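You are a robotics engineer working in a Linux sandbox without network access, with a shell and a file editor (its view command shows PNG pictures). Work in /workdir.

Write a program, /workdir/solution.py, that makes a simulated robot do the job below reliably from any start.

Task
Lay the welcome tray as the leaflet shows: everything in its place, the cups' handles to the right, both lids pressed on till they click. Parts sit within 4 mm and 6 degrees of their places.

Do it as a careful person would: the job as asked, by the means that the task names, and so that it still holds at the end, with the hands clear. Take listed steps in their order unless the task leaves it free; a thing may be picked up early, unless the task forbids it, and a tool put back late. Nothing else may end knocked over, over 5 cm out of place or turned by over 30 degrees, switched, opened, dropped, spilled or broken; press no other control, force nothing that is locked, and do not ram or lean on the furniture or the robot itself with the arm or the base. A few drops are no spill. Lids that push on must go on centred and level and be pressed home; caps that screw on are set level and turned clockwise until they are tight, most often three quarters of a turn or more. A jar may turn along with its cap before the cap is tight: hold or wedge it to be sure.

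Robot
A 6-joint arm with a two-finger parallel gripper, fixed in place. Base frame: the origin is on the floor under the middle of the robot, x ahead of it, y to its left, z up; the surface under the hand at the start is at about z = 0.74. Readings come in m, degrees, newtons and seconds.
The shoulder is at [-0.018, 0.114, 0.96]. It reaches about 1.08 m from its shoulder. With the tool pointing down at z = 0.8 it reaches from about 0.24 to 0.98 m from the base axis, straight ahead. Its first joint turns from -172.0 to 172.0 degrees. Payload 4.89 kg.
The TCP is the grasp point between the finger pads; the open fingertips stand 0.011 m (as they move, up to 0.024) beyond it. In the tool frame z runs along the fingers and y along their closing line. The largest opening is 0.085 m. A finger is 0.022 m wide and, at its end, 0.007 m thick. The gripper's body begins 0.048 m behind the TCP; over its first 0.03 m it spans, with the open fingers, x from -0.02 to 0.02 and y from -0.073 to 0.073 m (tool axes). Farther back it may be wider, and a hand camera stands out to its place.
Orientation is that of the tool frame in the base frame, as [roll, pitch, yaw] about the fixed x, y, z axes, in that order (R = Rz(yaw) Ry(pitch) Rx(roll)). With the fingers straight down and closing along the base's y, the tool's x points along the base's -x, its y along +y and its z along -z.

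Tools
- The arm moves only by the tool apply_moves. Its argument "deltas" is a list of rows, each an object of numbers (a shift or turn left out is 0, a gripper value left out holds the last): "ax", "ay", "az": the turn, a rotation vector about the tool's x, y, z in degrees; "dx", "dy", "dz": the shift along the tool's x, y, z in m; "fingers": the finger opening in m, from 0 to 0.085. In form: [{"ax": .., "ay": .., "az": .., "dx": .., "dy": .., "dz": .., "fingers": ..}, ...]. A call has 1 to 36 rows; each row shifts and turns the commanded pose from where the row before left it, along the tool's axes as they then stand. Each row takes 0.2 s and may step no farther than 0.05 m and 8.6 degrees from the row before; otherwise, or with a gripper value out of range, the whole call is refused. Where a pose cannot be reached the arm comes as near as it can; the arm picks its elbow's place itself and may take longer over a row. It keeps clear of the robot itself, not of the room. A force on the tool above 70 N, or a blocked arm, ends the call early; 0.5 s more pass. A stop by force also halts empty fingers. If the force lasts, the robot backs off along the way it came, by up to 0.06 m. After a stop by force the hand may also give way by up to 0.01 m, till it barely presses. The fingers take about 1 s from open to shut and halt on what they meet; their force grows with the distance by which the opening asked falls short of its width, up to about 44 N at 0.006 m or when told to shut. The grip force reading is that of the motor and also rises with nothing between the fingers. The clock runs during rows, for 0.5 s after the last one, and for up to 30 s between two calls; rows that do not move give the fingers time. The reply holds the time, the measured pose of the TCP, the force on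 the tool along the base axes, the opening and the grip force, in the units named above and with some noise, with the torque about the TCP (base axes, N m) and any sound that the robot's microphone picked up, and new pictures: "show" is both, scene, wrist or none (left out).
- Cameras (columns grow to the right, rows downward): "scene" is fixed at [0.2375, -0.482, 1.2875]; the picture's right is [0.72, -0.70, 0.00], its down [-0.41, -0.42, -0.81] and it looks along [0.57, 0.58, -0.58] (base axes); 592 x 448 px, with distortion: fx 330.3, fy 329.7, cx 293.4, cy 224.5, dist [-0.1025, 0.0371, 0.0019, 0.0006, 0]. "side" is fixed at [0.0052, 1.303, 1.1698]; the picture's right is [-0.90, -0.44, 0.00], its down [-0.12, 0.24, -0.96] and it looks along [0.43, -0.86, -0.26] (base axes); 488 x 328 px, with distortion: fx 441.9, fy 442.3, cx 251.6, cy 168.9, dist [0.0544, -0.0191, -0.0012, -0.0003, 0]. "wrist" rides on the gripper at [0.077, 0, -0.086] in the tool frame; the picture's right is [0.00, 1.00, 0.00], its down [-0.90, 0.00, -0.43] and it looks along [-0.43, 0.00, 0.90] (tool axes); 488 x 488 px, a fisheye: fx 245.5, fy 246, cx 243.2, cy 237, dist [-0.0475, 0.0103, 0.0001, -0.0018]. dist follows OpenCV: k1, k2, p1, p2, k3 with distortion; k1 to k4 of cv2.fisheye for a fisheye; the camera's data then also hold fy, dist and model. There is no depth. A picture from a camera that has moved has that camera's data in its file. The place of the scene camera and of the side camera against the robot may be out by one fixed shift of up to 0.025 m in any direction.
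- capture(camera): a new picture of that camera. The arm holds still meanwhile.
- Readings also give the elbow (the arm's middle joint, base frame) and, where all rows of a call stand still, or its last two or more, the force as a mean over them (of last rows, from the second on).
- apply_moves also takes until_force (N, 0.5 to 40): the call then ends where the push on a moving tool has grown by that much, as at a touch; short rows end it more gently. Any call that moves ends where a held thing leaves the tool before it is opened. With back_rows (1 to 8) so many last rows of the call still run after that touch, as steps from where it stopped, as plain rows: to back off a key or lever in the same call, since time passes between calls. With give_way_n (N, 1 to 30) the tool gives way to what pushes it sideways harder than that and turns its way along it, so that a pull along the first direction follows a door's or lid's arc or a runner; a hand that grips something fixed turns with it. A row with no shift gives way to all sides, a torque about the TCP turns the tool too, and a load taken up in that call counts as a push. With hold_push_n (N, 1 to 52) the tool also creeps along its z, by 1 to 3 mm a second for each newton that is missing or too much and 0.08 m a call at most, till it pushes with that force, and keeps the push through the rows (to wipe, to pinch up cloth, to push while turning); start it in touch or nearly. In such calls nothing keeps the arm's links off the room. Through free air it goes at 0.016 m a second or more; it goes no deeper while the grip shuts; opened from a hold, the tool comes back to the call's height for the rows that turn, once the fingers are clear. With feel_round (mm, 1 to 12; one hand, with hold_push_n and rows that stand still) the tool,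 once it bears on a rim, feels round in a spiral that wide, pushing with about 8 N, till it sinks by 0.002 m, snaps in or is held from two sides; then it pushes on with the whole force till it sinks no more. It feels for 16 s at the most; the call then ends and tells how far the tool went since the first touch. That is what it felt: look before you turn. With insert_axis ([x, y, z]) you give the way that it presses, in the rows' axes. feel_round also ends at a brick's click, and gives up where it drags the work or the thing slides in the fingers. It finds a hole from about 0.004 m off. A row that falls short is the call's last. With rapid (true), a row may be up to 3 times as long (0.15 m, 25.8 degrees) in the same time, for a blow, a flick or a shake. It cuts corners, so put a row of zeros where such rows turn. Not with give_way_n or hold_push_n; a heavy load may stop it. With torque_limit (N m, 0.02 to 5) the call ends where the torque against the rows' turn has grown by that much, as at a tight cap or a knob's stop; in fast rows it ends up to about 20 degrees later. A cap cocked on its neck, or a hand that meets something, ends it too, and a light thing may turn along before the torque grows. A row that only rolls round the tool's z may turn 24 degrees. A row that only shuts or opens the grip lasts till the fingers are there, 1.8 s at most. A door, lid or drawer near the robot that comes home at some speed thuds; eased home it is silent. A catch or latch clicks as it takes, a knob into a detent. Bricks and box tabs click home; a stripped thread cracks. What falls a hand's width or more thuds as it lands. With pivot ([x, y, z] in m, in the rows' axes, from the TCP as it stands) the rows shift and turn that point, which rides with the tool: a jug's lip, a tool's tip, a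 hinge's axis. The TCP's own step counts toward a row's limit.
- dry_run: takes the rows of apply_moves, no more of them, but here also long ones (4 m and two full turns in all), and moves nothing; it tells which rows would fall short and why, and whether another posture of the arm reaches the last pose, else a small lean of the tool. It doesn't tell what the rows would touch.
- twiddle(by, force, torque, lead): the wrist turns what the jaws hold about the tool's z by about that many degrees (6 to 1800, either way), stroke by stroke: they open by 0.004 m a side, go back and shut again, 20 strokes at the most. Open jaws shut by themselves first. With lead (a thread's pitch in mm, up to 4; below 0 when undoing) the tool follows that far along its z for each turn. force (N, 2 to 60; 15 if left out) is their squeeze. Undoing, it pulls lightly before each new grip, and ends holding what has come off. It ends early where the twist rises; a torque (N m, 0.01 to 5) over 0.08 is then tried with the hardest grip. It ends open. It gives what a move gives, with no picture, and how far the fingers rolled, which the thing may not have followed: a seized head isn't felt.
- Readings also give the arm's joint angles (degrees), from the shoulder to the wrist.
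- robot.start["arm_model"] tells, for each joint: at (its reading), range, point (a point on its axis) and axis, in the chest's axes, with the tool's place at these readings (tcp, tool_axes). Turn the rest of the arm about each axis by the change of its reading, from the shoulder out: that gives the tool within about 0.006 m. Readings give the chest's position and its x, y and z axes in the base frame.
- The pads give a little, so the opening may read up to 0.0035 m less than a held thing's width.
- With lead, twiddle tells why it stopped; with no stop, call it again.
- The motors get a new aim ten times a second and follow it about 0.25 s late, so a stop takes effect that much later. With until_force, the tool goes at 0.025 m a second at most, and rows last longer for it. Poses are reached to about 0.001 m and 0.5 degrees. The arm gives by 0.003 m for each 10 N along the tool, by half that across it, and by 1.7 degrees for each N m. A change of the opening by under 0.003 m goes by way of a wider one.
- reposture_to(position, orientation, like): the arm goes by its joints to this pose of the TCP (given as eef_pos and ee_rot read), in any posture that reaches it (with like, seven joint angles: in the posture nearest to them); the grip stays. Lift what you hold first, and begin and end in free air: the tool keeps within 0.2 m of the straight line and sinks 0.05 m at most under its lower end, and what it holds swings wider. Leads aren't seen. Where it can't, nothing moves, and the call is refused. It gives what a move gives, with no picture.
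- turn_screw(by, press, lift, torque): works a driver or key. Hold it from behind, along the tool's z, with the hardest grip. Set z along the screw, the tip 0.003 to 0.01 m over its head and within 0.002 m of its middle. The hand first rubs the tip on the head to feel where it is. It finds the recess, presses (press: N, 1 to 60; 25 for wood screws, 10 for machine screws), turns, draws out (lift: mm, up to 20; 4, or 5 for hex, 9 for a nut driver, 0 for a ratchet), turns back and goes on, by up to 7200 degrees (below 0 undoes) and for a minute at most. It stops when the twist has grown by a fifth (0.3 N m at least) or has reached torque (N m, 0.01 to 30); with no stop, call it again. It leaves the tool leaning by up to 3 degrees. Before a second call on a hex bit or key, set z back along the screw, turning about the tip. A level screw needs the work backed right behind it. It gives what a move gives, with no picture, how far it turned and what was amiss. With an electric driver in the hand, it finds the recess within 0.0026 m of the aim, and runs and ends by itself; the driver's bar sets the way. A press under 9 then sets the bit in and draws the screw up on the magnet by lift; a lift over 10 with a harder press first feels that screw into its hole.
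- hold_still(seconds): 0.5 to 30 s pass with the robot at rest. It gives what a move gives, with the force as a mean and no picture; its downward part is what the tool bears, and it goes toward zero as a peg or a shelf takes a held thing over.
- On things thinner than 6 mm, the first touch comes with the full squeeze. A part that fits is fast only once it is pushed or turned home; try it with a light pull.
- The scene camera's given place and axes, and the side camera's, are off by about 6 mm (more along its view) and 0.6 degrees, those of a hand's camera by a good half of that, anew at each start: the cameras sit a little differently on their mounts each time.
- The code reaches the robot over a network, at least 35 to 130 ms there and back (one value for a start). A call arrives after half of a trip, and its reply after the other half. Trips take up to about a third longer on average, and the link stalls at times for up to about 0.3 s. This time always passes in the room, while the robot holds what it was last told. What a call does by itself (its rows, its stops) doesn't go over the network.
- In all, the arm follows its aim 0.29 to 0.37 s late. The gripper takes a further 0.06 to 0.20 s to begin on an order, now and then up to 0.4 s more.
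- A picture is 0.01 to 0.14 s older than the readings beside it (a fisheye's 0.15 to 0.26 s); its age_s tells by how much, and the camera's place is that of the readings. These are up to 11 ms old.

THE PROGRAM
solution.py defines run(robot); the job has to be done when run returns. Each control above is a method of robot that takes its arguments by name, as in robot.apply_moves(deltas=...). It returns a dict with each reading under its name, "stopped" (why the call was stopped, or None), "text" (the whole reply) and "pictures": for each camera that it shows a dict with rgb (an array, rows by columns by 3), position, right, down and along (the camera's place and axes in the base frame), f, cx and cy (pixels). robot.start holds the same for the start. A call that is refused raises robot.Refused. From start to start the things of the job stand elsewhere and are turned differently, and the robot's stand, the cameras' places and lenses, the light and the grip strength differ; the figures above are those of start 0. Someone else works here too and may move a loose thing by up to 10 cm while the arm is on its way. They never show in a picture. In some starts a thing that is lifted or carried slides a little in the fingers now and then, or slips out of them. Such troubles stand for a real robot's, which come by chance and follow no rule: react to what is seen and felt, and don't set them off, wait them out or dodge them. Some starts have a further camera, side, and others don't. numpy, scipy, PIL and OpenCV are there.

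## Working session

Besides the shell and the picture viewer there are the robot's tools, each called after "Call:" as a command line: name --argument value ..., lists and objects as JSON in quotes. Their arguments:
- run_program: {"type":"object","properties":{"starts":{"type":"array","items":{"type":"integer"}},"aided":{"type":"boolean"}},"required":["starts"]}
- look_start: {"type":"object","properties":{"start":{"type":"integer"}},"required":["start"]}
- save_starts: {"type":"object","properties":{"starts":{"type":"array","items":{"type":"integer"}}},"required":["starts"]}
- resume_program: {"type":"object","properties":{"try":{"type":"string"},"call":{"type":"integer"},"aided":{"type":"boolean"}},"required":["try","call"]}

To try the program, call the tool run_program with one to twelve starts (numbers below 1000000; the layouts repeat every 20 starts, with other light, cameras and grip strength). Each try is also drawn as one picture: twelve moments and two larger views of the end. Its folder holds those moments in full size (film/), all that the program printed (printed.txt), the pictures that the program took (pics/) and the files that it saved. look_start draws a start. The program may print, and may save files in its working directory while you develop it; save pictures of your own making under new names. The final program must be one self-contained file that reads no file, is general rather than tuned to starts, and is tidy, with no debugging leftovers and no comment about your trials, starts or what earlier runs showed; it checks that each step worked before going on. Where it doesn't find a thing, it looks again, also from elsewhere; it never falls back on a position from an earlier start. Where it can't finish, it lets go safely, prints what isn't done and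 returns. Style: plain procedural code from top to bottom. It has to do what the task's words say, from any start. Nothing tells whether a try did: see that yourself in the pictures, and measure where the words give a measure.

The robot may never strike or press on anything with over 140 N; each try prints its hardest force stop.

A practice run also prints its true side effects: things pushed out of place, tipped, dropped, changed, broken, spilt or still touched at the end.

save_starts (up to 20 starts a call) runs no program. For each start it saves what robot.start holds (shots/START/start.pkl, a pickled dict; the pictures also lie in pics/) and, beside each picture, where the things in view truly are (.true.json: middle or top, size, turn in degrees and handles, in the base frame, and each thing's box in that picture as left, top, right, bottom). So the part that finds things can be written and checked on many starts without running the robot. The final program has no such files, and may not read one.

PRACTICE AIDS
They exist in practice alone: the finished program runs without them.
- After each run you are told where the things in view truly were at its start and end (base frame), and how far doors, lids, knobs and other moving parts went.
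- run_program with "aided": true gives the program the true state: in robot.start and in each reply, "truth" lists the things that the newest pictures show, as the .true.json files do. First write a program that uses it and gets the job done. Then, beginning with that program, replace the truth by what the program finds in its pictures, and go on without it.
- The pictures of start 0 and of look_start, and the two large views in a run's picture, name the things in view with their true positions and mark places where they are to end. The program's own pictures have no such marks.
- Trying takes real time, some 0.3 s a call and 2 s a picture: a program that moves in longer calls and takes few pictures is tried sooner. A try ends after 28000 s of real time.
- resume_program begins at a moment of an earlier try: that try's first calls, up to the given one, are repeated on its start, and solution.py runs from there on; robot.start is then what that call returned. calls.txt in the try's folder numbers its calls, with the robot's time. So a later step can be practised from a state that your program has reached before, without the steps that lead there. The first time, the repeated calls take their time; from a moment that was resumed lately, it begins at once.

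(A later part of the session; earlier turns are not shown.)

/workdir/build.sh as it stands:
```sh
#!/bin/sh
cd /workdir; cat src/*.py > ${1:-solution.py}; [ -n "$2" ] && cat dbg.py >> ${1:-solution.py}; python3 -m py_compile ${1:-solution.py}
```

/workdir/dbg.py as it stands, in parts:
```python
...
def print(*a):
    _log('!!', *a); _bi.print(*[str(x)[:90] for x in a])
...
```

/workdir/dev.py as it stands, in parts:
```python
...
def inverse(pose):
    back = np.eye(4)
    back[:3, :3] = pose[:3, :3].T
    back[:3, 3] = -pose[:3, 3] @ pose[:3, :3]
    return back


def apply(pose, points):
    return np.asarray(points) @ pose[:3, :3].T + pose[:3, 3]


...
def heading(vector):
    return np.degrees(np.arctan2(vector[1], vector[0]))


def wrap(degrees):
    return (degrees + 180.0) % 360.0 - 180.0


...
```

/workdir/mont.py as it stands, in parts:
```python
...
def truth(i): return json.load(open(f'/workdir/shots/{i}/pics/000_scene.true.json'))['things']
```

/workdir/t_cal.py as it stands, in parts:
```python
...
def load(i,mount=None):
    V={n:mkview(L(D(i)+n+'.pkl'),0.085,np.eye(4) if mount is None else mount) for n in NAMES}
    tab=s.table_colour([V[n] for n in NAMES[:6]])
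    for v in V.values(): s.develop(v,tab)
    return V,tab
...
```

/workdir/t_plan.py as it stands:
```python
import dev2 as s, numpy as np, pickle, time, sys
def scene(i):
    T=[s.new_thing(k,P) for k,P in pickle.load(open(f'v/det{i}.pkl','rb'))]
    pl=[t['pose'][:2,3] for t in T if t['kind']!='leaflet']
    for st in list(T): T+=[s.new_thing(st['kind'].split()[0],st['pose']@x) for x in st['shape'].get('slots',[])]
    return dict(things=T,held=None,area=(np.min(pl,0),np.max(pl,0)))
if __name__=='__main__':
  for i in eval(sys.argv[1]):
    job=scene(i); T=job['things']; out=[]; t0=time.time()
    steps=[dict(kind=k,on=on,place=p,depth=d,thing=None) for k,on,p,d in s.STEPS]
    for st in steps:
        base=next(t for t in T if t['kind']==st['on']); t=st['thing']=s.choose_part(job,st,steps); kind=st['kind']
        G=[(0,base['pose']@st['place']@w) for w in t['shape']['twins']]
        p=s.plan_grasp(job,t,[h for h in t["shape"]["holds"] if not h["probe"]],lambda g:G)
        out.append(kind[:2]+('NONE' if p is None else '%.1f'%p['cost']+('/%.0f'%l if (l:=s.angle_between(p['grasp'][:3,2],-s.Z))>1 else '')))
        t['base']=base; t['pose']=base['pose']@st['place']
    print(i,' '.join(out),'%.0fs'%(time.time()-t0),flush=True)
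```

```bash
cd /workdir && cat src/h_run.py; cat dbg.py; cat harn_inj.py
```

```text
# ---------------------------------------------------------------- the job

# The leaflet's steps: the part, the thing that it goes on, its place there, and how deep it sinks in.
STEPS = ([("rack", "tray", shift(*RACK_WELL, FLOOR), 0.009)]
         + [("divider", "rack", shift(x, 0, 0.004), 0.032) for x in (-0.025, 0.025)]
         + [(colour + " pack", "rack", shift(x, 0, 0.004), 0.054)
            for colour, x in (("red", -0.05), ("green", 0), ("yellow", 0.05))]
         + [(kind + " canister", "tray", shift(*well, FLOOR), 0.009)
            for kind, well in zip(("coffee", "sugar"), CANISTER_WELLS)]
         + [("lid", kind + " canister", shift(z=0.052), 0.008) for kind in ("coffee", "sugar")]
         + [("milk", "tray", shift(*well, FLOOR), 0.009) for well in MILK_WELLS]
         + [("cup", "tray", shift(*well, FLOOR), 0.009) for well in CUP_WELLS]
         + [("spoon", "tray", shift(*rest, 0.0215), 0.005) for rest in SPOON_RESTS])


def goal_of(step):
    return step["base"]["pose"] @ step["place"]


def in_place(step):
    """Whether the step's part is well within the tolerance of its place; a lid that has clicked need only be there."""
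    off = to_twist(inverse(goal_of(step)) @ nearest_twin(step["thing"], goal_of(step)))
    turned = off[3:] if step["thing"]["shape"]["period"] else off[3:5]
    slack = 2.5 if step["kind"] == "lid" else 1
    return np.linalg.norm(off[:3]) < 0.0032 * slack and np.degrees(np.linalg.norm(turned)) < 4 * slack


def inspect(job, step):
    """Look closely at the part that has been put in, from all sides if in doubt; the step is done if it sits right."""
    thing = step["thing"]
    for _ in range(2):
        view = close_look(job, step["base"]["pose"] @ step["tool"], step["width"])
        if follow_tray(job, view):
            break
    sure = locate(job, thing, view) > ABSENT and in_place(step)
    if not sure:
        find_again(job, thing)
    step["done"] = not thing["lost"] and in_place(step)
    thing["base"] = None
    if step["done"]:
        thing["pose"] = nearest_twin(thing, goal_of(step))
        put_on(thing, step["base"])
    if sure:
        review(job, view)


def choose_part(job, step, steps):
    """The step's own part, else the free one of its kind that is nearest to the robot."""
    free = [thing for thing in loose_things(job)
            if thing["kind"] == step["kind"] and not any(thing is other["thing"] for other in steps)]
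    return step["thing"] or min(free, key=lambda thing: (thing["lost"], np.linalg.norm(centre_of(thing) - SHOULDER)))


def crowding(job, thing, pose, within):
    """The other loose things that are that near to the thing at the pose; the nearest first."""
    hull = apply(pose, thing["shape"]["hull"])
    gaps = [(distance_to(solids_of([other]), hull).min(), other) for other in loose_things(job)
            if other is not thing and not other["lost"]]
    return [other for gap, other in sorted(gaps, key=lambda pair: pair[0]) if gap < within]


def try_step(job, step, steps):
    """Bring the part to its place, or first make that possible; False if there is no way."""
    thing = step["thing"] = choose_part(job, step, steps)
    if thing["lost"] and thing["searches"] < 2:
        find_again(job, thing)
    if thing["lost"]:
        return False
    if any(set_aside(job, other) for other in crowding(job, thing, goal_of(step), 0.015)):
        return True
    goals = [(0, goal_of(step) @ twin) for twin in thing["shape"]["twins"]]
    ready = upright(thing) or thing["kind"] == "divider"
    holds = [one for one in thing["shape"]["holds"] if ready and not one["probe"]]
    plan = plan_grasp(job, thing, holds, lambda grasp: goals)
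    if not plan:
        loose = crowding(job, thing, goal_of(step), 0.05) + [thing] + crowding(job, thing, thing["pose"], 0.08)
        return any(set_aside(job, one) for one in loose)
    pick(job, thing, plan)
    seat = place(job, plan["goal"], step["depth"], step["base"])
    step["tool"], step["width"] = inverse(step["base"]["pose"]) @ seat, plan["width"]
    inspect(job, step)
    return True


def withdraw(job):
    """Set down whatever is still held, right where the hand is, and take the hand up clear of everything."""
    try:
        if job["held"]:
            job["held"]["lost"] = True
            move(job, [raised(job["tool"], TABLE - job["tool"][2, 3])], 0.005, until_force=4)
    except Setback as setback:
        print(f"While setting it down: {setback}")
    let_go(job)
    move(job, [raised(job["tool"], max(0.0, TABLE + 0.2 - job["tool"][2, 3]))])


def recover(job):
    """After a setback: put down what is held, get clear, and look round."""
    thing = job["held"]
    try:
        if thing:
            plan = plan_rest(job, thing, [dict(cost=0, grasp=inverse(job["in hand"]), width=job["grip"], probe=False)])
            place(job, plan["goal"] if plan else thing["home"], 0.016)
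            thing["lost"] = True
        else:
            let_go(job)
        for view in look_at(job, job["tool"][:2, 3], 0.27):
            review(job, view)
    except Setback:
        withdraw(job)


def do_step(job, step, steps):
    """Try the step a number of times, once the thing that it builds on is in place."""
    bases = [job["tray"]] + [other["thing"] for other in steps if other["done"]]
    step["base"] = next((base for base in bases if base["kind"] == step["on"]), None)
    for _ in range(10):
        check_time(job)
        try:
            if step["done"] or step["base"] is None or not try_step(job, step, steps):
                return
        except Setback as setback:
            print(f"{step['kind']}: {setback}")
            recover(job)


def check_tray(job, steps):
    """Look over the tray, and closely at each part that does not seem to be in its place any more."""
    doubtful = []
    for view in look_at(job, job["tray"]["pose"][:2, 3], 0.27):
        follow_tray(job, view)
        for step in [step for step in steps if step["done"] and shows(view, step["thing"], job["things"])]:
            if locate(job, step["thing"], view) < PRESENT or not in_place(step):
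                doubtful.append(step)
            carry_along(job, job["tray"])
    for step in doubtful:
        inspect(job, step)


def run(robot):
    job = dict(robot=robot, things=[], held=None, grip=0.0, aim=np.eye(4), mount=np.eye(4), table=None, heard=False)
    steps = [dict(kind=kind, on=on, place=pose, depth=depth, thing=None, done=False) for kind, on, pose, depth in STEPS]
    take_reading(job, robot.start)
    try:
        take_stock(job)
        for _ in range(3):
            for step in steps:
                do_step(job, step, steps)
            check_tray(job, steps)
            if all(step["done"] for step in steps):
                break
    except (Setback, TimeoutError, robot.Refused) as trouble:
        print(f"Giving up: {trouble}")
    withdraw(job)
    left = [step["kind"] for step in steps if not step["done"]]
    print("Not done: " + ", ".join(left) if left else "The tray is laid.")


# ================================================================ development only
import pickle as _pk, time as _tm, builtins as _bi, traceback as _tb
_N = dict(look=0, call=0)
def _log(*a):
    with open('log.txt', 'a') as f: _bi.print(*a, file=f)
def print(*a):
    _log('!!', *a); _bi.print(*[str(x)[:90] for x in a])
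def _mm(v): return np.round(np.asarray(v) * 1000, 1).tolist()
def _tw(a, b):
    t = to_twist(inverse(a) @ b); return '%s %s' % (_mm(t[:3]), np.round(np.degrees(t[3:]), 1).tolist())
def _wrap(name, after, before=lambda *a, **k: None):
    f = globals()[name]
    def g(*a, **k):
        b = before(*a, **k); t0 = _tm.process_time(); r = f(*a, **k); _N['dt'] = _tm.process_time() - t0; after(r, b, *a, **k); return r
    globals()[name] = g
def _reading(r, b, job, x):
    _N['call'] += 1
    snd = [l for l in x['text'].split('\n') if l.startswith(('heard', 'felt', 'feel'))]
    st = x['stopped'] or ''
    if st or snd or b != bool(job['held']) or abs(x['opening'] - _N.get('op', 0)) > .001 and x['grasp_force'] > 3:
        _log('    #%d t%.0f' % (_N['call'] - 1, x['clock']), x['eef_pos'], 'F', x['wrist_force'], 'op', x['opening'], x['grasp_force'], '|', 'touch' if 'as much as was asked' in st else st[:200], *snd, 'LOST' if b != bool(job['held']) else '')
    _N['op'] = x['opening']
_take = take_reading
def take_reading(job, x):
    b = bool(job['held'])
    try: _take(job, x)
    finally: _reading(None, b, job, x)
_wrap('send', lambda r, b, job, rows, **o: 'feel_round' in o and _log('    FEEL', job['reading']['eef_pos'], job['reading']['text'].split('\n')[-1][:250]))
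def _look(v, b, job):
    _N['look'] += 1
    _pk.dump(dict(pic=job['reading']['pictures']['wrist'], opening=job['reading']['opening'], mount=job['mount'], table=job['table'], tool=job['tool'], call=_N['call'] - 1, truth=job['reading'].get('truth'),
                  things=[(t['kind'], t['pose']) for t in job['things']], held=[i for i, t in enumerate(job['things']) if t is job['held']]), open('L%03d.pkl' % _N['look'], 'wb'))
_wrap('look', _look)
_wrap('take_stock', lambda r, b, job: _log('stock #%d' % (_N['call'] - 1), ' '.join('%s%.0f' % (t['kind'][:2], 100 * t.get('likeness', 0)) for t in job['things']), _tw(np.eye(4), job['mount'])))
_wrap('locate', lambda r, b, job, t, v: _log('  L%d locate ' % _N['look'], t['kind'], '%.2f' % r, _tw(b, t['pose']), 'at', _mm(t['pose'][:3, 3])), lambda job, t, v: t['pose'])
def _truth(job, t):
    word = t['kind'].split()[0]; h = t['shape']['hull']; c = apply(t['pose'], (h.min(0) + h.max(0)) / 2)
    near = [x for x in job['reading'].get('truth') or [] if isinstance(x, dict) and word in x['name'] and 'stand' not in x['name'] and 'centre' in x]
    if not near: return ''
    x = min(near, key=lambda x: np.linalg.norm(x['centre'] - c)); return 'truth err %s tilt %s' % (_mm(c - x['centre']), x.get('tilt'))
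_wrap('find_again', lambda r, b, job, t: _log('  L%d FOUND' % _N['look'], not t['lost'], t['kind'], 'tilt %.0f' % tilt_of(t['pose']), _mm(centre_of(t)), 'moved', _mm(centre_of(t) - b), _truth(job, t)), lambda job, t: centre_of(t))
_wrap('search_fallen', lambda r, b, t, V, T, mid: _log('    L%d search' % _N['look'], t['kind'], len(V), _mm(mid), '%.2f tilt %.0f' % (r['likeness'], tilt_of(r['pose'])), _mm(centre_of(r)), '%.0fs' % _N['dt']))
_wrap('set_aside', lambda *a: None, lambda job, t: _log(' ASIDE', t['kind'], '#%d' % (_N['call'] - 1)))
_wrap('follow_tray', lambda r, b, job, v: _log('  L%d tray %.2f' % (_N['look'], likeness(job['tray'], [v], job['things'])[0]), _tw(b, job['tray']['pose'])), lambda job, v: job['tray']['pose'])
_wrap('fit_in_hand', lambda r, b, job, v, *a: _log('  L%d in hand %.2f>%.2f' % (_N['look'], b[1], likeness(job['held'], [v], job['things'])[0]), '' if b[0] is job['held']['pose'] else 'SLID ' + _tw(b[0], job['held']['pose'])), lambda job, v, *a: (job['held']['pose'], likeness(job['held'], [v], job['things'])[0]))
def _plan(r, b, job, t, goals, *a):
    if not r: return _log('  NO PLAN', t['kind'], '%.0fs' % _N['dt'])
    _log('  plan cost %.1f lean %.0f>%.0f rolls %.0f %.0f tilt %.0f>%.0f at' % (r['cost'], tilt_of(t['pose'] @ r['grasp'], -Z), tilt_of(r['goal'] @ r['grasp'], -Z), roll_of(t['pose'] @ r['grasp']), roll_of(r['goal'] @ r['grasp']), tilt_of(t['pose']), tilt_of(r['goal'])), _mm(r['grasp'][:3, 3]), 'w %.3f open %.3f' % (r['width'], r['opening']), 'from', _mm(t['pose'][:3, 3]), '%.0fs' % _N['dt'])
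_wrap('plan_grasp', _plan)
_wrap('try_step', lambda *a, **k: None, lambda job, *a: _log('STEP', a[0]['kind'], '#%d t%.0f' % (_N['call'] - 1, job['reading']['clock'])))
_wrap('check_tray', lambda *a, **k: None, lambda job, *a: _log('CHECK', '#%d t%.0f' % (_N['call'] - 1, job['reading']['clock'])))
_wrap('press_home', lambda r, b, job, seat, depth, clicks: _log('  home', r, 'off seat', _mm((job['tool'] - seat)[:3, 3])))
_wrap('inspect', lambda r, b, job, step: _log('  inspect', step['done'], _tw(goal_of(step), step['thing']['pose'])))
_wrap('move', lambda r, b, job, stops, pace=0, **o: o.get('until_force') == 3 and job['held'] and _log('    mouth', r, _mm((job['tool'] - stops[-1])[:3, 3])))
_run = run
def run(robot):
    try: _run(robot); _log('END calls', _N['call'], 'looks', _N['look'], 'cpu %.0f' % _tm.process_time())
    except Exception: _log(_tb.format_exc()); raise


# ================================================================ development only: deliberate drops
_pick, _dropped, _rng = pick, [], []
def pick(job, thing, plan):
    _pick(job, thing, plan)
    if not _rng: _rng.append(np.random.default_rng(int(abs(job['tray']['pose'][0, 3]) * 1e6)))
    rng, kind = _rng[0], thing['kind']
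    if any(thing is t for t in _dropped): return
    _dropped.append(thing)
    if rng.uniform() > _RATE.get(kind.split()[-1], 0): return
    move(job, [raised(job['tool'], rng.uniform(.03, .06))], 0.025)
    if kind == 'spoon': tilt = turn(X, rng.choice([-1, 1]) * rng.uniform(0, 55)) @ turn(Y, rng.uniform(-15, 15))
    elif kind == 'divider': tilt = turn(X, rng.normal(0, 4)) @ turn(Y, rng.normal(0, 6))
    else:
        a = rng.uniform(0, 6.28); tilt = turn([np.cos(a), np.sin(a), 0], rng.uniform(25, 50))
    tip = shift(z=.02); goal = job['tool'] @ tip @ tilt @ inverse(tip)
    hull = apply(job['in hand'], thing['shape']['hull'])
    for extra in (0, .01, .02, .03):
        g = raised(goal, extra)
        if reachable(g) and clearance([g], np.vstack([hand_balls(plan['opening']), np.c_[hull, 0 * hull[:, 0]]]), obstacles(job, [thing])) > .008:
            move(job, [raised(job['tool'], extra + 1e-4), g], .02); break
    job['held'], thing['lost'] = None, True
    set_fingers(job, job['grip'] + .012)
    _log('DROPPED', kind)
    raise Setback('dropped on purpose')
```

```bash
cd /workdir && export OMP_NUM_THREADS=1 OPENBLAS_NUM_THREADS=1 && timeout 500 python3 t_plan.py "range(0,20)"; cat v/det.log
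```

```text
0 ra1.7/7 di0.0 di0.0 re0.2 gr0.3 ye0.3 co0.0 su0.0 li1.4 li1.4 mi0.3 mi0.3 mi0.3 mi0.3 cu0.4 cu0.1 sp1.8/7 sp0.6 20s
1 ra0.3 di0.0 di0.0 re1.2/7 gr0.3 ye0.2 co0.0 su0.0 li1.4 li1.4 mi0.3 mi0.3 mi0.3 mi0.3 cu0.2 cu0.2 sp1.8/7 sp0.6 18s
2 ra0.3 di0.0 di0.0 re1.1/7 gr0.2 ye0.3 co0.0 su0.0 li1.4 li1.4 mi0.3 mi0.3 mi0.3 mi0.3 cu0.2 cu0.1 sp1.8/7 sp0.5 16s
3 ra0.8 di0.0 di0.0 re0.2 gr0.1 ye0.1 co0.9/7 su0.0 li1.4 li1.4 mi0.3 mi0.3 mi0.3 mi0.3 cu3.5/23 cu3.0/22 sp1.9/7 sp0.7 23s
4 ra0.3 di0.0 di0.0 re4.2/30 gr0.3 ye4.3/30 co0.0 su0.0 li1.4 li1.4 mi0.3 mi0.3 mi0.3 mi0.3 cu0.3 cu1.2/7 sp1.8/7 sp0.5 19s
5 ra0.2 di0.0 di0.0 re0.2 gr7.0/45 ye0.2 co0.0 su0.0 li1.4 li1.4 mi0.3 mi0.3 mi1.2/7 mi5.5/38 cu0.2 cu1.1/7 sp1.8/7 sp0.5 22s
6 ra0.3 di0.0 di0.1 re4.2/30 gr0.2 ye0.3 co0.0 su0.0 li1.4 li1.4 mi0.3 mi0.3 mi0.3 mi1.2/7 cu0.6 cu0.2 sp1.8/7 sp0.5 22s
7 ra0.3 di0.1 di0.1 re3.1/23 gr1.2/7 ye2.1/15 co0.0 su0.0 li1.4 li1.4 mi0.3 mi0.3 mi0.3 mi0.3 cu0.1 cu0.4 sp1.8/7 sp0.5 21s
8 ra0.2 di0.0 di0.0 re0.2 gr0.2 ye1.2/7 co0.0 su0.0 li1.4 li1.4 mi0.3 mi0.3 mi0.4 mi0.3 cu0.2 cu0.2 sp1.8/7 sp0.6 14s
9 ra0.1 di0.2 di0.2 re2.9/23 gr0.0 ye0.0 co0.0 su0.0 li1.4 li1.4 mi0.3 mi0.3 mi0.3 mi0.3 cu0.1 cu0.5 sp2.0/7 sp0.8 17s
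10 ra0.3 di0.0 di0.0 re3.2/23 gr0.2 ye5.5/38 co0.0 su0.0 li1.4 li1.4 mi0.3 mi0.3 mi0.3 mi0.3 cu0.1 cu0.6 sp1.8/7 sp0.5 19s
11 ra0.2 di0.0 di0.0 re0.2 gr0.2 ye0.2 co0.0 su0.0 li1.4 li1.4 mi0.3 mi0.3 mi0.3 mi0.3 cu0.1 cu0.2 sp1.8/7 sp0.6 16s
12 ra0.3 di0.0 di0.0 re0.2 gr0.2 ye2.2/15 co0.0 su0.0 li1.4 li1.4 mi0.3 mi0.3 mi0.3 mi0.3 cu0.2 cu0.5 sp1.8/7 sp0.6 15s
13 ra0.4 di0.0 di0.0 re0.3 gr0.4 ye0.2 co0.0 su0.0 li1.4 li1.4 mi0.3 mi0.3 mi0.3 mi0.3 cu0.3 cu0.3 sp1.8/7 sp0.6 16s
14 ra0.2 di0.0 di0.1 re0.2 gr0.2 ye1.2/7 co0.0 su0.0 li1.4 li1.4 mi0.3 mi0.3 mi0.3 mi0.3 cu0.5 cu0.1 sp1.8/7 sp0.5 15s
15 ra0.4 di0.0 di0.1 re0.2 gr0.3 ye0.2 co0.0 su0.0 li1.4 li1.4 mi0.3 mi0.3 mi0.3 mi3.2/23 cu0.2 cu0.6 sp2.3/7 sp1.0 18s
16 ra0.4 di0.0 di0.0 re1.6/7 gr0.3 ye0.3 co0.0 su0.0 li1.4 li1.4 mi0.3 mi0.3 mi0.3 mi0.3 cu0.2 cu0.3 sp1.8/7 sp0.6 17s
17 ra0.3 di0.0 di0.0 re0.2 gr0.4 ye2.2/15 co0.0 su0.0 li1.4 li1.4 mi0.3 mi0.3 mi0.3 mi0.3 cu0.4 cu0.1 sp1.8/7 sp0.6 16s
18 ra0.3 di0.0 di0.0 re4.2/30 gr0.2 ye2.1/15 co0.0 su1.9/15 li1.4 li1.4 mi0.3 mi0.3 mi1.2/7 mi1.2/7 cu0.5 cu0.1 sp2.3/7 sp1.0 23s
19 ra0.3 di0.0 di0.0 re0.2 gr0.3 ye0.3 co0.0 su0.0 li1.4 li1.4 mi0.3 mi0.3 mi0.3 mi0.3 cu0.4 cu0.2 sp1.8/7 sp0.6 20s
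0 0.75 [ 0.3 -0.4 -0.2] le0.71 re0.82 gr0.82 ye0.70 cu0.72 cu0.80 co0.82 su0.83 mi0.79 mi0.83 mi0.85 mi0.80 ra0.79 li0.79 li0.77 di0.70 sp0.74 [0.2 0.4 0.1] [ 0.04 -0.01 -0.02] 3s 25s
1 0.58 [ 0.3 -0.2 -0.1] le0.72 re0.80 gr0.80 ye0.80 cu0.75 cu0.75 co0.79 su0.77 mi0.80 mi0.84 mi0.78 mi0.84 ra0.75 li0.77 li0.76 di0.68 sp0.76 [0.2 0.7 0.5] [ 0.1  -0.   -0.03] 2s 28s
2 0.74 [ 0.9 -0.4  0. ] le0.73 re0.82 gr0.84 ye0.78 cu0.78 cu0.73 co0.79 su0.83 mi0.80 mi0.80 mi0.78 mi0.79 ra0.76 li0.79 li0.79 di0.72 sp0.74 [0.3 0.4 0.1] [ 0.06 -0.03  0.  ] 3s 23s
3 0.76 [ 0.1 -0.2  0.1] le0.73 re0.79 gr0.82 ye0.85 cu0.81 cu0.80 co0.80 su0.77 mi0.83 mi0.81 mi0.84 mi0.90 ra0.75 li0.79 li0.79 di0.74 sp0.77 [0.4 0.6 0.2] [ 0.09 -0.05  0.01] 3s 22s
4 0.73 [ 0.5 -0.1 -0.1] le0.77 re0.74 gr0.75 ye0.81 cu0.80 cu0.78 co0.80 su0.81 mi0.84 mi0.82 mi0.75 mi0.78 ra0.74 li0.77 li0.73 di0.75 sp0.77 [0.2 0.2 0.1] [ 0.02 -0.02  0.02] 3s 24s
5 0.77 [ 0.2 -0.   0.1] le0.73 re0.82 gr0.79 ye0.84 cu0.81 cu0.79 co0.80 su0.84 mi0.79 mi0.86 mi0.79 mi0.81 ra0.78 li0.75 li0.77 di0.71 sp0.79 [0.2 0.2 0.1] [ 0.   -0.03  0.01] 3s 26s
6 0.61 [ 0.1 -0.2 -0.2] le0.74 re0.73 gr0.74 ye0.78 cu0.75 cu0.76 co0.78 su0.88 mi0.77 mi0.75 mi0.81 mi0.87 ra0.75 li0.72 li0.77 di0.67 sp0.75 [0.2 0.3 0.2] [ 0.03 -0.01 -0.02] 2s 26s
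7 0.72 [ 0.2 -0.2  0.1] le0.73 re0.75 gr0.78 ye0.81 cu0.75 cu0.76 co0.80 su0.81 mi0.81 mi0.77 mi0.75 mi0.67 ra0.75 li0.76 li0.78 di0.71 sp0.77 [0.2 0.2 0.1] [ 0.03 -0.01 -0.03] 3s 21s
8 0.77 [ 0.3 -0.4 -0.1] le0.67 re0.81 gr0.79 ye0.81 cu0.74 cu0.75 co0.79 su0.83 mi0.81 mi0.80 mi0.77!3/129 mi0.73 ra0.78 li0.79 li0.79 di0.66 sp0.64!14/2 [0.1 0.4 0.2] [ 0.05 -0.02  0.01] 3s 23s
9 0.71 [ 0.6 -0.3  0.1] le0.72 re0.86 gr0.82 ye0.81 cu0.79 cu0.81 co0.78 su0.81 mi0.84 mi0.74 mi0.87 mi0.78 ra0.74 li0.77 li0.74 di0.76 sp0.77 [0.3 0.4 0.2] [ 0.05 -0.02  0.01] 2s 22s
10 0.72 [ 0.3 -0.2  0.1] le0.75 re0.81 gr0.80 ye0.84 cu0.79 cu0.79 co0.79 su0.89 mi0.82 mi0.82 mi0.81 mi0.77 ra0.74 li0.78 li0.78 di0.73 sp0.74 [0.1 0.2 0.2] [ 0.02 -0.03  0.04] 2s 20s
11 0.64 [ 0.  -0.2  0. ] le0.70 re0.84 gr0.80 ye0.79 cu0.73 cu0.78 co0.77 su0.79 mi0.83 mi0.86 mi0.79 mi0.83 ra0.77 li0.78 li0.76 di0.66 sp0.74 [0.2 0.5 0.2] [ 0.07 -0.01 -0.01] 2s 21s
12 0.75 [ 0.3 -0.5 -0.1] le0.71 re0.77 gr0.81 ye0.84 cu0.73 cu0.73 co0.78 su0.87 mi0.79 mi0.83 mi0.84 mi0.84 ra0.79 li0.79 li0.75 di0.69 sp0.74 [0.2 0.2 0.1] [ 0.   -0.01 -0.02] 2s 22s
13 0.77 [-0.  -0.6  0. ] le0.71 re0.80 gr0.84 ye0.85 cu0.77 cu0.73 co0.75 su0.84 mi0.78 mi0.84 mi0.84 mi0.76 ra0.75 li0.76 li0.72 di0.65 sp0.72 [0.  0.4 0.3] [ 0.07 -0.   -0.02] 2s 25s
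14 0.71 [ 0.5 -0.2 -0. ] le0.75 re0.79 gr0.78 ye0.74 cu0.74 cu0.73 co0.80 su0.81 mi0.82 mi0.87 mi0.79 mi0.81 ra0.80 li0.76 li0.74 di0.70 sp0.75 [0.1 0.4 0.2] [ 0.05 -0.   -0.01] 3s 25s
```

```bash
cd /workdir && sleep 100; tail -5 v/det.log; cat t_cal.py
```

```text
15 0.67 [ 0.3 -0.2 -0.1] le0.75 re0.79 gr0.79 ye0.82 cu0.78 cu0.75 co0.80 su0.80 mi0.75 mi0.74 mi0.82 mi0.72 ra0.74 li0.77 li0.76 di0.67 sp0.76 [0.2 0.8 0.2] [ 0.1  -0.01 -0.03] 3s 26s
16 0.74 [ 0.4 -0.1 -0. ] le0.80 re0.81 gr0.82 ye0.80 cu0.72 cu0.75 co0.78 su0.88 mi0.82 mi0.81 mi0.81 mi0.84 ra0.73 li0.75 li0.74 di0.70 sp0.75 [-0.   0.5 -0.1] [ 0.07  0.01 -0.  ] 2s 24s
17 0.76 [ 0.2 -0.4 -0. ] le0.72 re0.82 gr0.79 ye0.80 cu0.74 cu0.74 co0.77 su0.81 mi0.83 mi0.83 mi0.82 mi0.75 ra0.74 li0.75 li0.76 di0.69 sp0.76 [0.2 0.3 0.2] [ 0.04 -0.02 -0.01] 2s 22s
18 0.66 [-0.   0.3  0.2] le0.71 re0.66 gr0.81 ye0.83 cu0.79 cu0.80 co0.83 su0.83 mi0.84 mi0.77 mi0.79 mi0.86 ra0.77 li0.77 li0.74 di0.75 sp0.77 [0.1 0.5 0.2] [ 0.08 -0.03  0.02] 2s 23s
19 0.75 [ 0.1 -0.5 -0. ] le0.69 re0.74 gr0.80 ye0.81 cu0.73 cu0.78 co0.78 su0.81 mi0.82 mi0.83 mi0.81 mi0.82 ra0.69 li0.80 li0.77 di0.68 sp0.73 [0.1 0.3 0.2] [ 0.04 -0.01  0.  ] 3s 22s
import dev as s, numpy as np, pickle, cv2, time
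from mont import D,truth,L,grid,gam
NAMES=['s0','s1','s2','s3','s4','s5','c0','c1','c2','n0','n1','n2']
def mkview(p,opening,mount):
    g=s.shift(*p['position']); g[:3,:3]=s.Rotation.from_matrix(np.c_[p['right'],p['down'],p['along']]).as_matrix()
    return s.make_view(p,g@s.inverse(s.CAMERA),opening,mount)
def load(i,mount=None):
    V={n:mkview(L(D(i)+n+'.pkl'),0.085,np.eye(4) if mount is None else mount) for n in NAMES}
    tab=s.table_colour([V[n] for n in NAMES[:6]])
    for v in V.values(): s.develop(v,tab)
    return V,tab
KIND={'walnut tray':'tray','tea rack':'rack','divider':'divider','red tea pack':'red pack','green tea pack':'green pack','yellow tea pack':'yellow pack','brown coffee canister':'coffee canister','white sugar canister':'sugar canister','teal cup':'cup','wood-handled spoon':'spoon','milk portion':'milk'}
def true_things(i):
    out=[]
    for t in truth(i):
        P=s.shift(*t['centre'][:2],t['foot_top_z'][0])@s.turn(s.Z,t['yaw'])
        if t['name']=='teal cup': P=P@s.shift(-0.014)
        out.append(s.new_thing(KIND[t['name']],P))
    return out
def draw(v,things,scale=2,crop=None):
    im=np.clip(255*(v['rgb'][:,:,::-1]/255)**0.7,0,255).astype(np.uint8); im=cv2.resize(im,None,fx=scale,fy=scale,interpolation=cv2.INTER_CUBIC)
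    c,_=cv2.findContours(cv2.resize(v['free'],None,fx=scale,fy=scale).round().astype(np.uint8),cv2.RETR_LIST,cv2.CHAIN_APPROX_NONE); cv2.drawContours(im,c,-1,(0,255,255),1)
    for t in things:
        e,px,_,_=s.edges_in_view(t,v,s.blockers(t,things,v))
        for p in px: cv2.circle(im,tuple(np.round((p+.5)*scale-.5).astype(int)),1 if scale>2 else 0,(255,0,255),-1)
    return im
if __name__=='__main__':
    M={}
    for i in range(20):
        V,tab=load(i); T=true_things(i); tray=T[0]; p0=tray['pose'].copy(); t0=time.time()
        m=s.fit_mount(tray,[V[n] for n in ('s5','c0','c1','c2')],T,np.eye(4)); M[i]=m
        r=[s.edge_misses(tray,V[n],[],1.5) for n in ('s5','c0','c1','c2')]
        print(i,tab,(s.to_twist(m)[:3]*1000).round(1),np.degrees(s.to_twist(m)[3:]).round(2),'tray',((tray['pose']-p0)[:2,3]*1000).round(1),[float(np.median(np.abs(x[2][x[3]>.3])).round(2)) for x in r],round(time.time()-t0,1))
    pickle.dump(M,open('mounts.pkl','wb'))
    V,tab=load(0,M[0]); T=true_things(0)
    grid([draw(V['n0'],T),draw(V['n2'],T)],2)
```

```bash
cd /workdir && export OMP_NUM_THREADS=1 OPENBLAS_NUM_THREADS=1 && cat > t55.py <<'E'
from t_cal import *
import sys
for i in range(20):
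    det=pickle.load(open(f'v/det{i}.pkl','rb'))
    st=[P for k,P in det if k=='spoon stand'][0]
    out=[]
    for t in truth(i):
        if 'spoon' in t['name']:
            p=s.apply(s.inverse(st),np.array(t['centre'])); out.append((p*1000).round(1).tolist()+[round(s.wrap(t['yaw']-s.heading(st[:3,0])),1)])
    print(i,out)
E
python3 t55.py
```

```text
0 [[-21.1, 21.8, 14.0, np.float64(-0.2)], [22.9, 21.7, 14.0, np.float64(-0.2)]]
1 [[-19.9, 20.5, 14.0, np.float64(-0.0)], [24.1, 20.5, 14.0, np.float64(-0.0)]]
2 [[-22.5, 21.4, 14.0, np.float64(-0.3)], [22.5, 23.2, 14.0, np.float64(-0.3)]]
3 [[-20.9, 22.7, 14.0, np.float64(-0.4)], [23.1, 22.3, 14.0, np.float64(-0.4)]]
4 [[-22.2, 20.4, 14.0, np.float64(-0.5)], [21.8, 20.1, 14.0, np.float64(-0.5)]]
5 [[-22.4, 19.7, 14.0, np.float64(-0.0)], [21.6, 19.7, 14.0, np.float64(-0.0)]]
6 [[-22.9, 21.2, 14.0, np.float64(-0.2)], [21.1, 21.1, 14.0, np.float64(-0.2)]]
7 [[-22.4, 22.2, 14.0, np.float64(-0.2)], [21.6, 22.1, 14.0, np.float64(-0.2)]]
8 [[-23.6, 34.7, 14.0, np.float64(-3.0)], [20.4, 19.7, 14.0, np.float64(0.0)]]
9 [[-20.3, 22.3, 14.0, np.float64(0.2)], [23.7, 22.5, 14.0, np.float64(0.2)]]
10 [[-23.2, 21.1, 14.0, np.float64(-0.1)], [20.8, 21.1, 14.0, np.float64(-0.1)]]
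11 [[-22.3, 21.9, 14.0, np.float64(-0.2)], [21.7, 21.7, 14.0, np.float64(-0.2)]]
12 [[-21.7, 18.7, 14.0, np.float64(0.0)], [22.3, 18.7, 14.0, np.float64(0.0)]]
13 [[-20.8, 21.4, 14.0, np.float64(-0.1)], [23.2, 21.3, 14.0, np.float64(-0.1)]]
14 [[-20.7, 20.6, 14.0, np.float64(-0.2)], [23.3, 20.4, 14.0, np.float64(-0.2)]]
15 [[-20.0, 21.9, 14.0, np.float64(-0.2)], [24.0, 21.7, 14.0, np.float64(-0.2)]]
16 [[-21.2, 21.9, 14.0, np.float64(-0.3)], [22.8, 21.6, 14.0, np.float64(-0.3)]]
17 [[-22.1, 19.4, 14.0, np.float64(0.0)], [21.9, 19.4, 14.0, np.float64(0.0)]]
18 [[-23.8, 21.6, 14.0, np.float64(-0.3)], [20.2, 21.3, 14.0, np.float64(-0.3)]]
19 [[-21.3, 21.5, 14.0, np.float64(-0.1)], [22.7, 21.4, 14.0, np.float64(-0.1)]]
```

```bash
cd /workdir && ./build.sh solution.py dbg && cp -r src src_021
```

```text
(no output)
```

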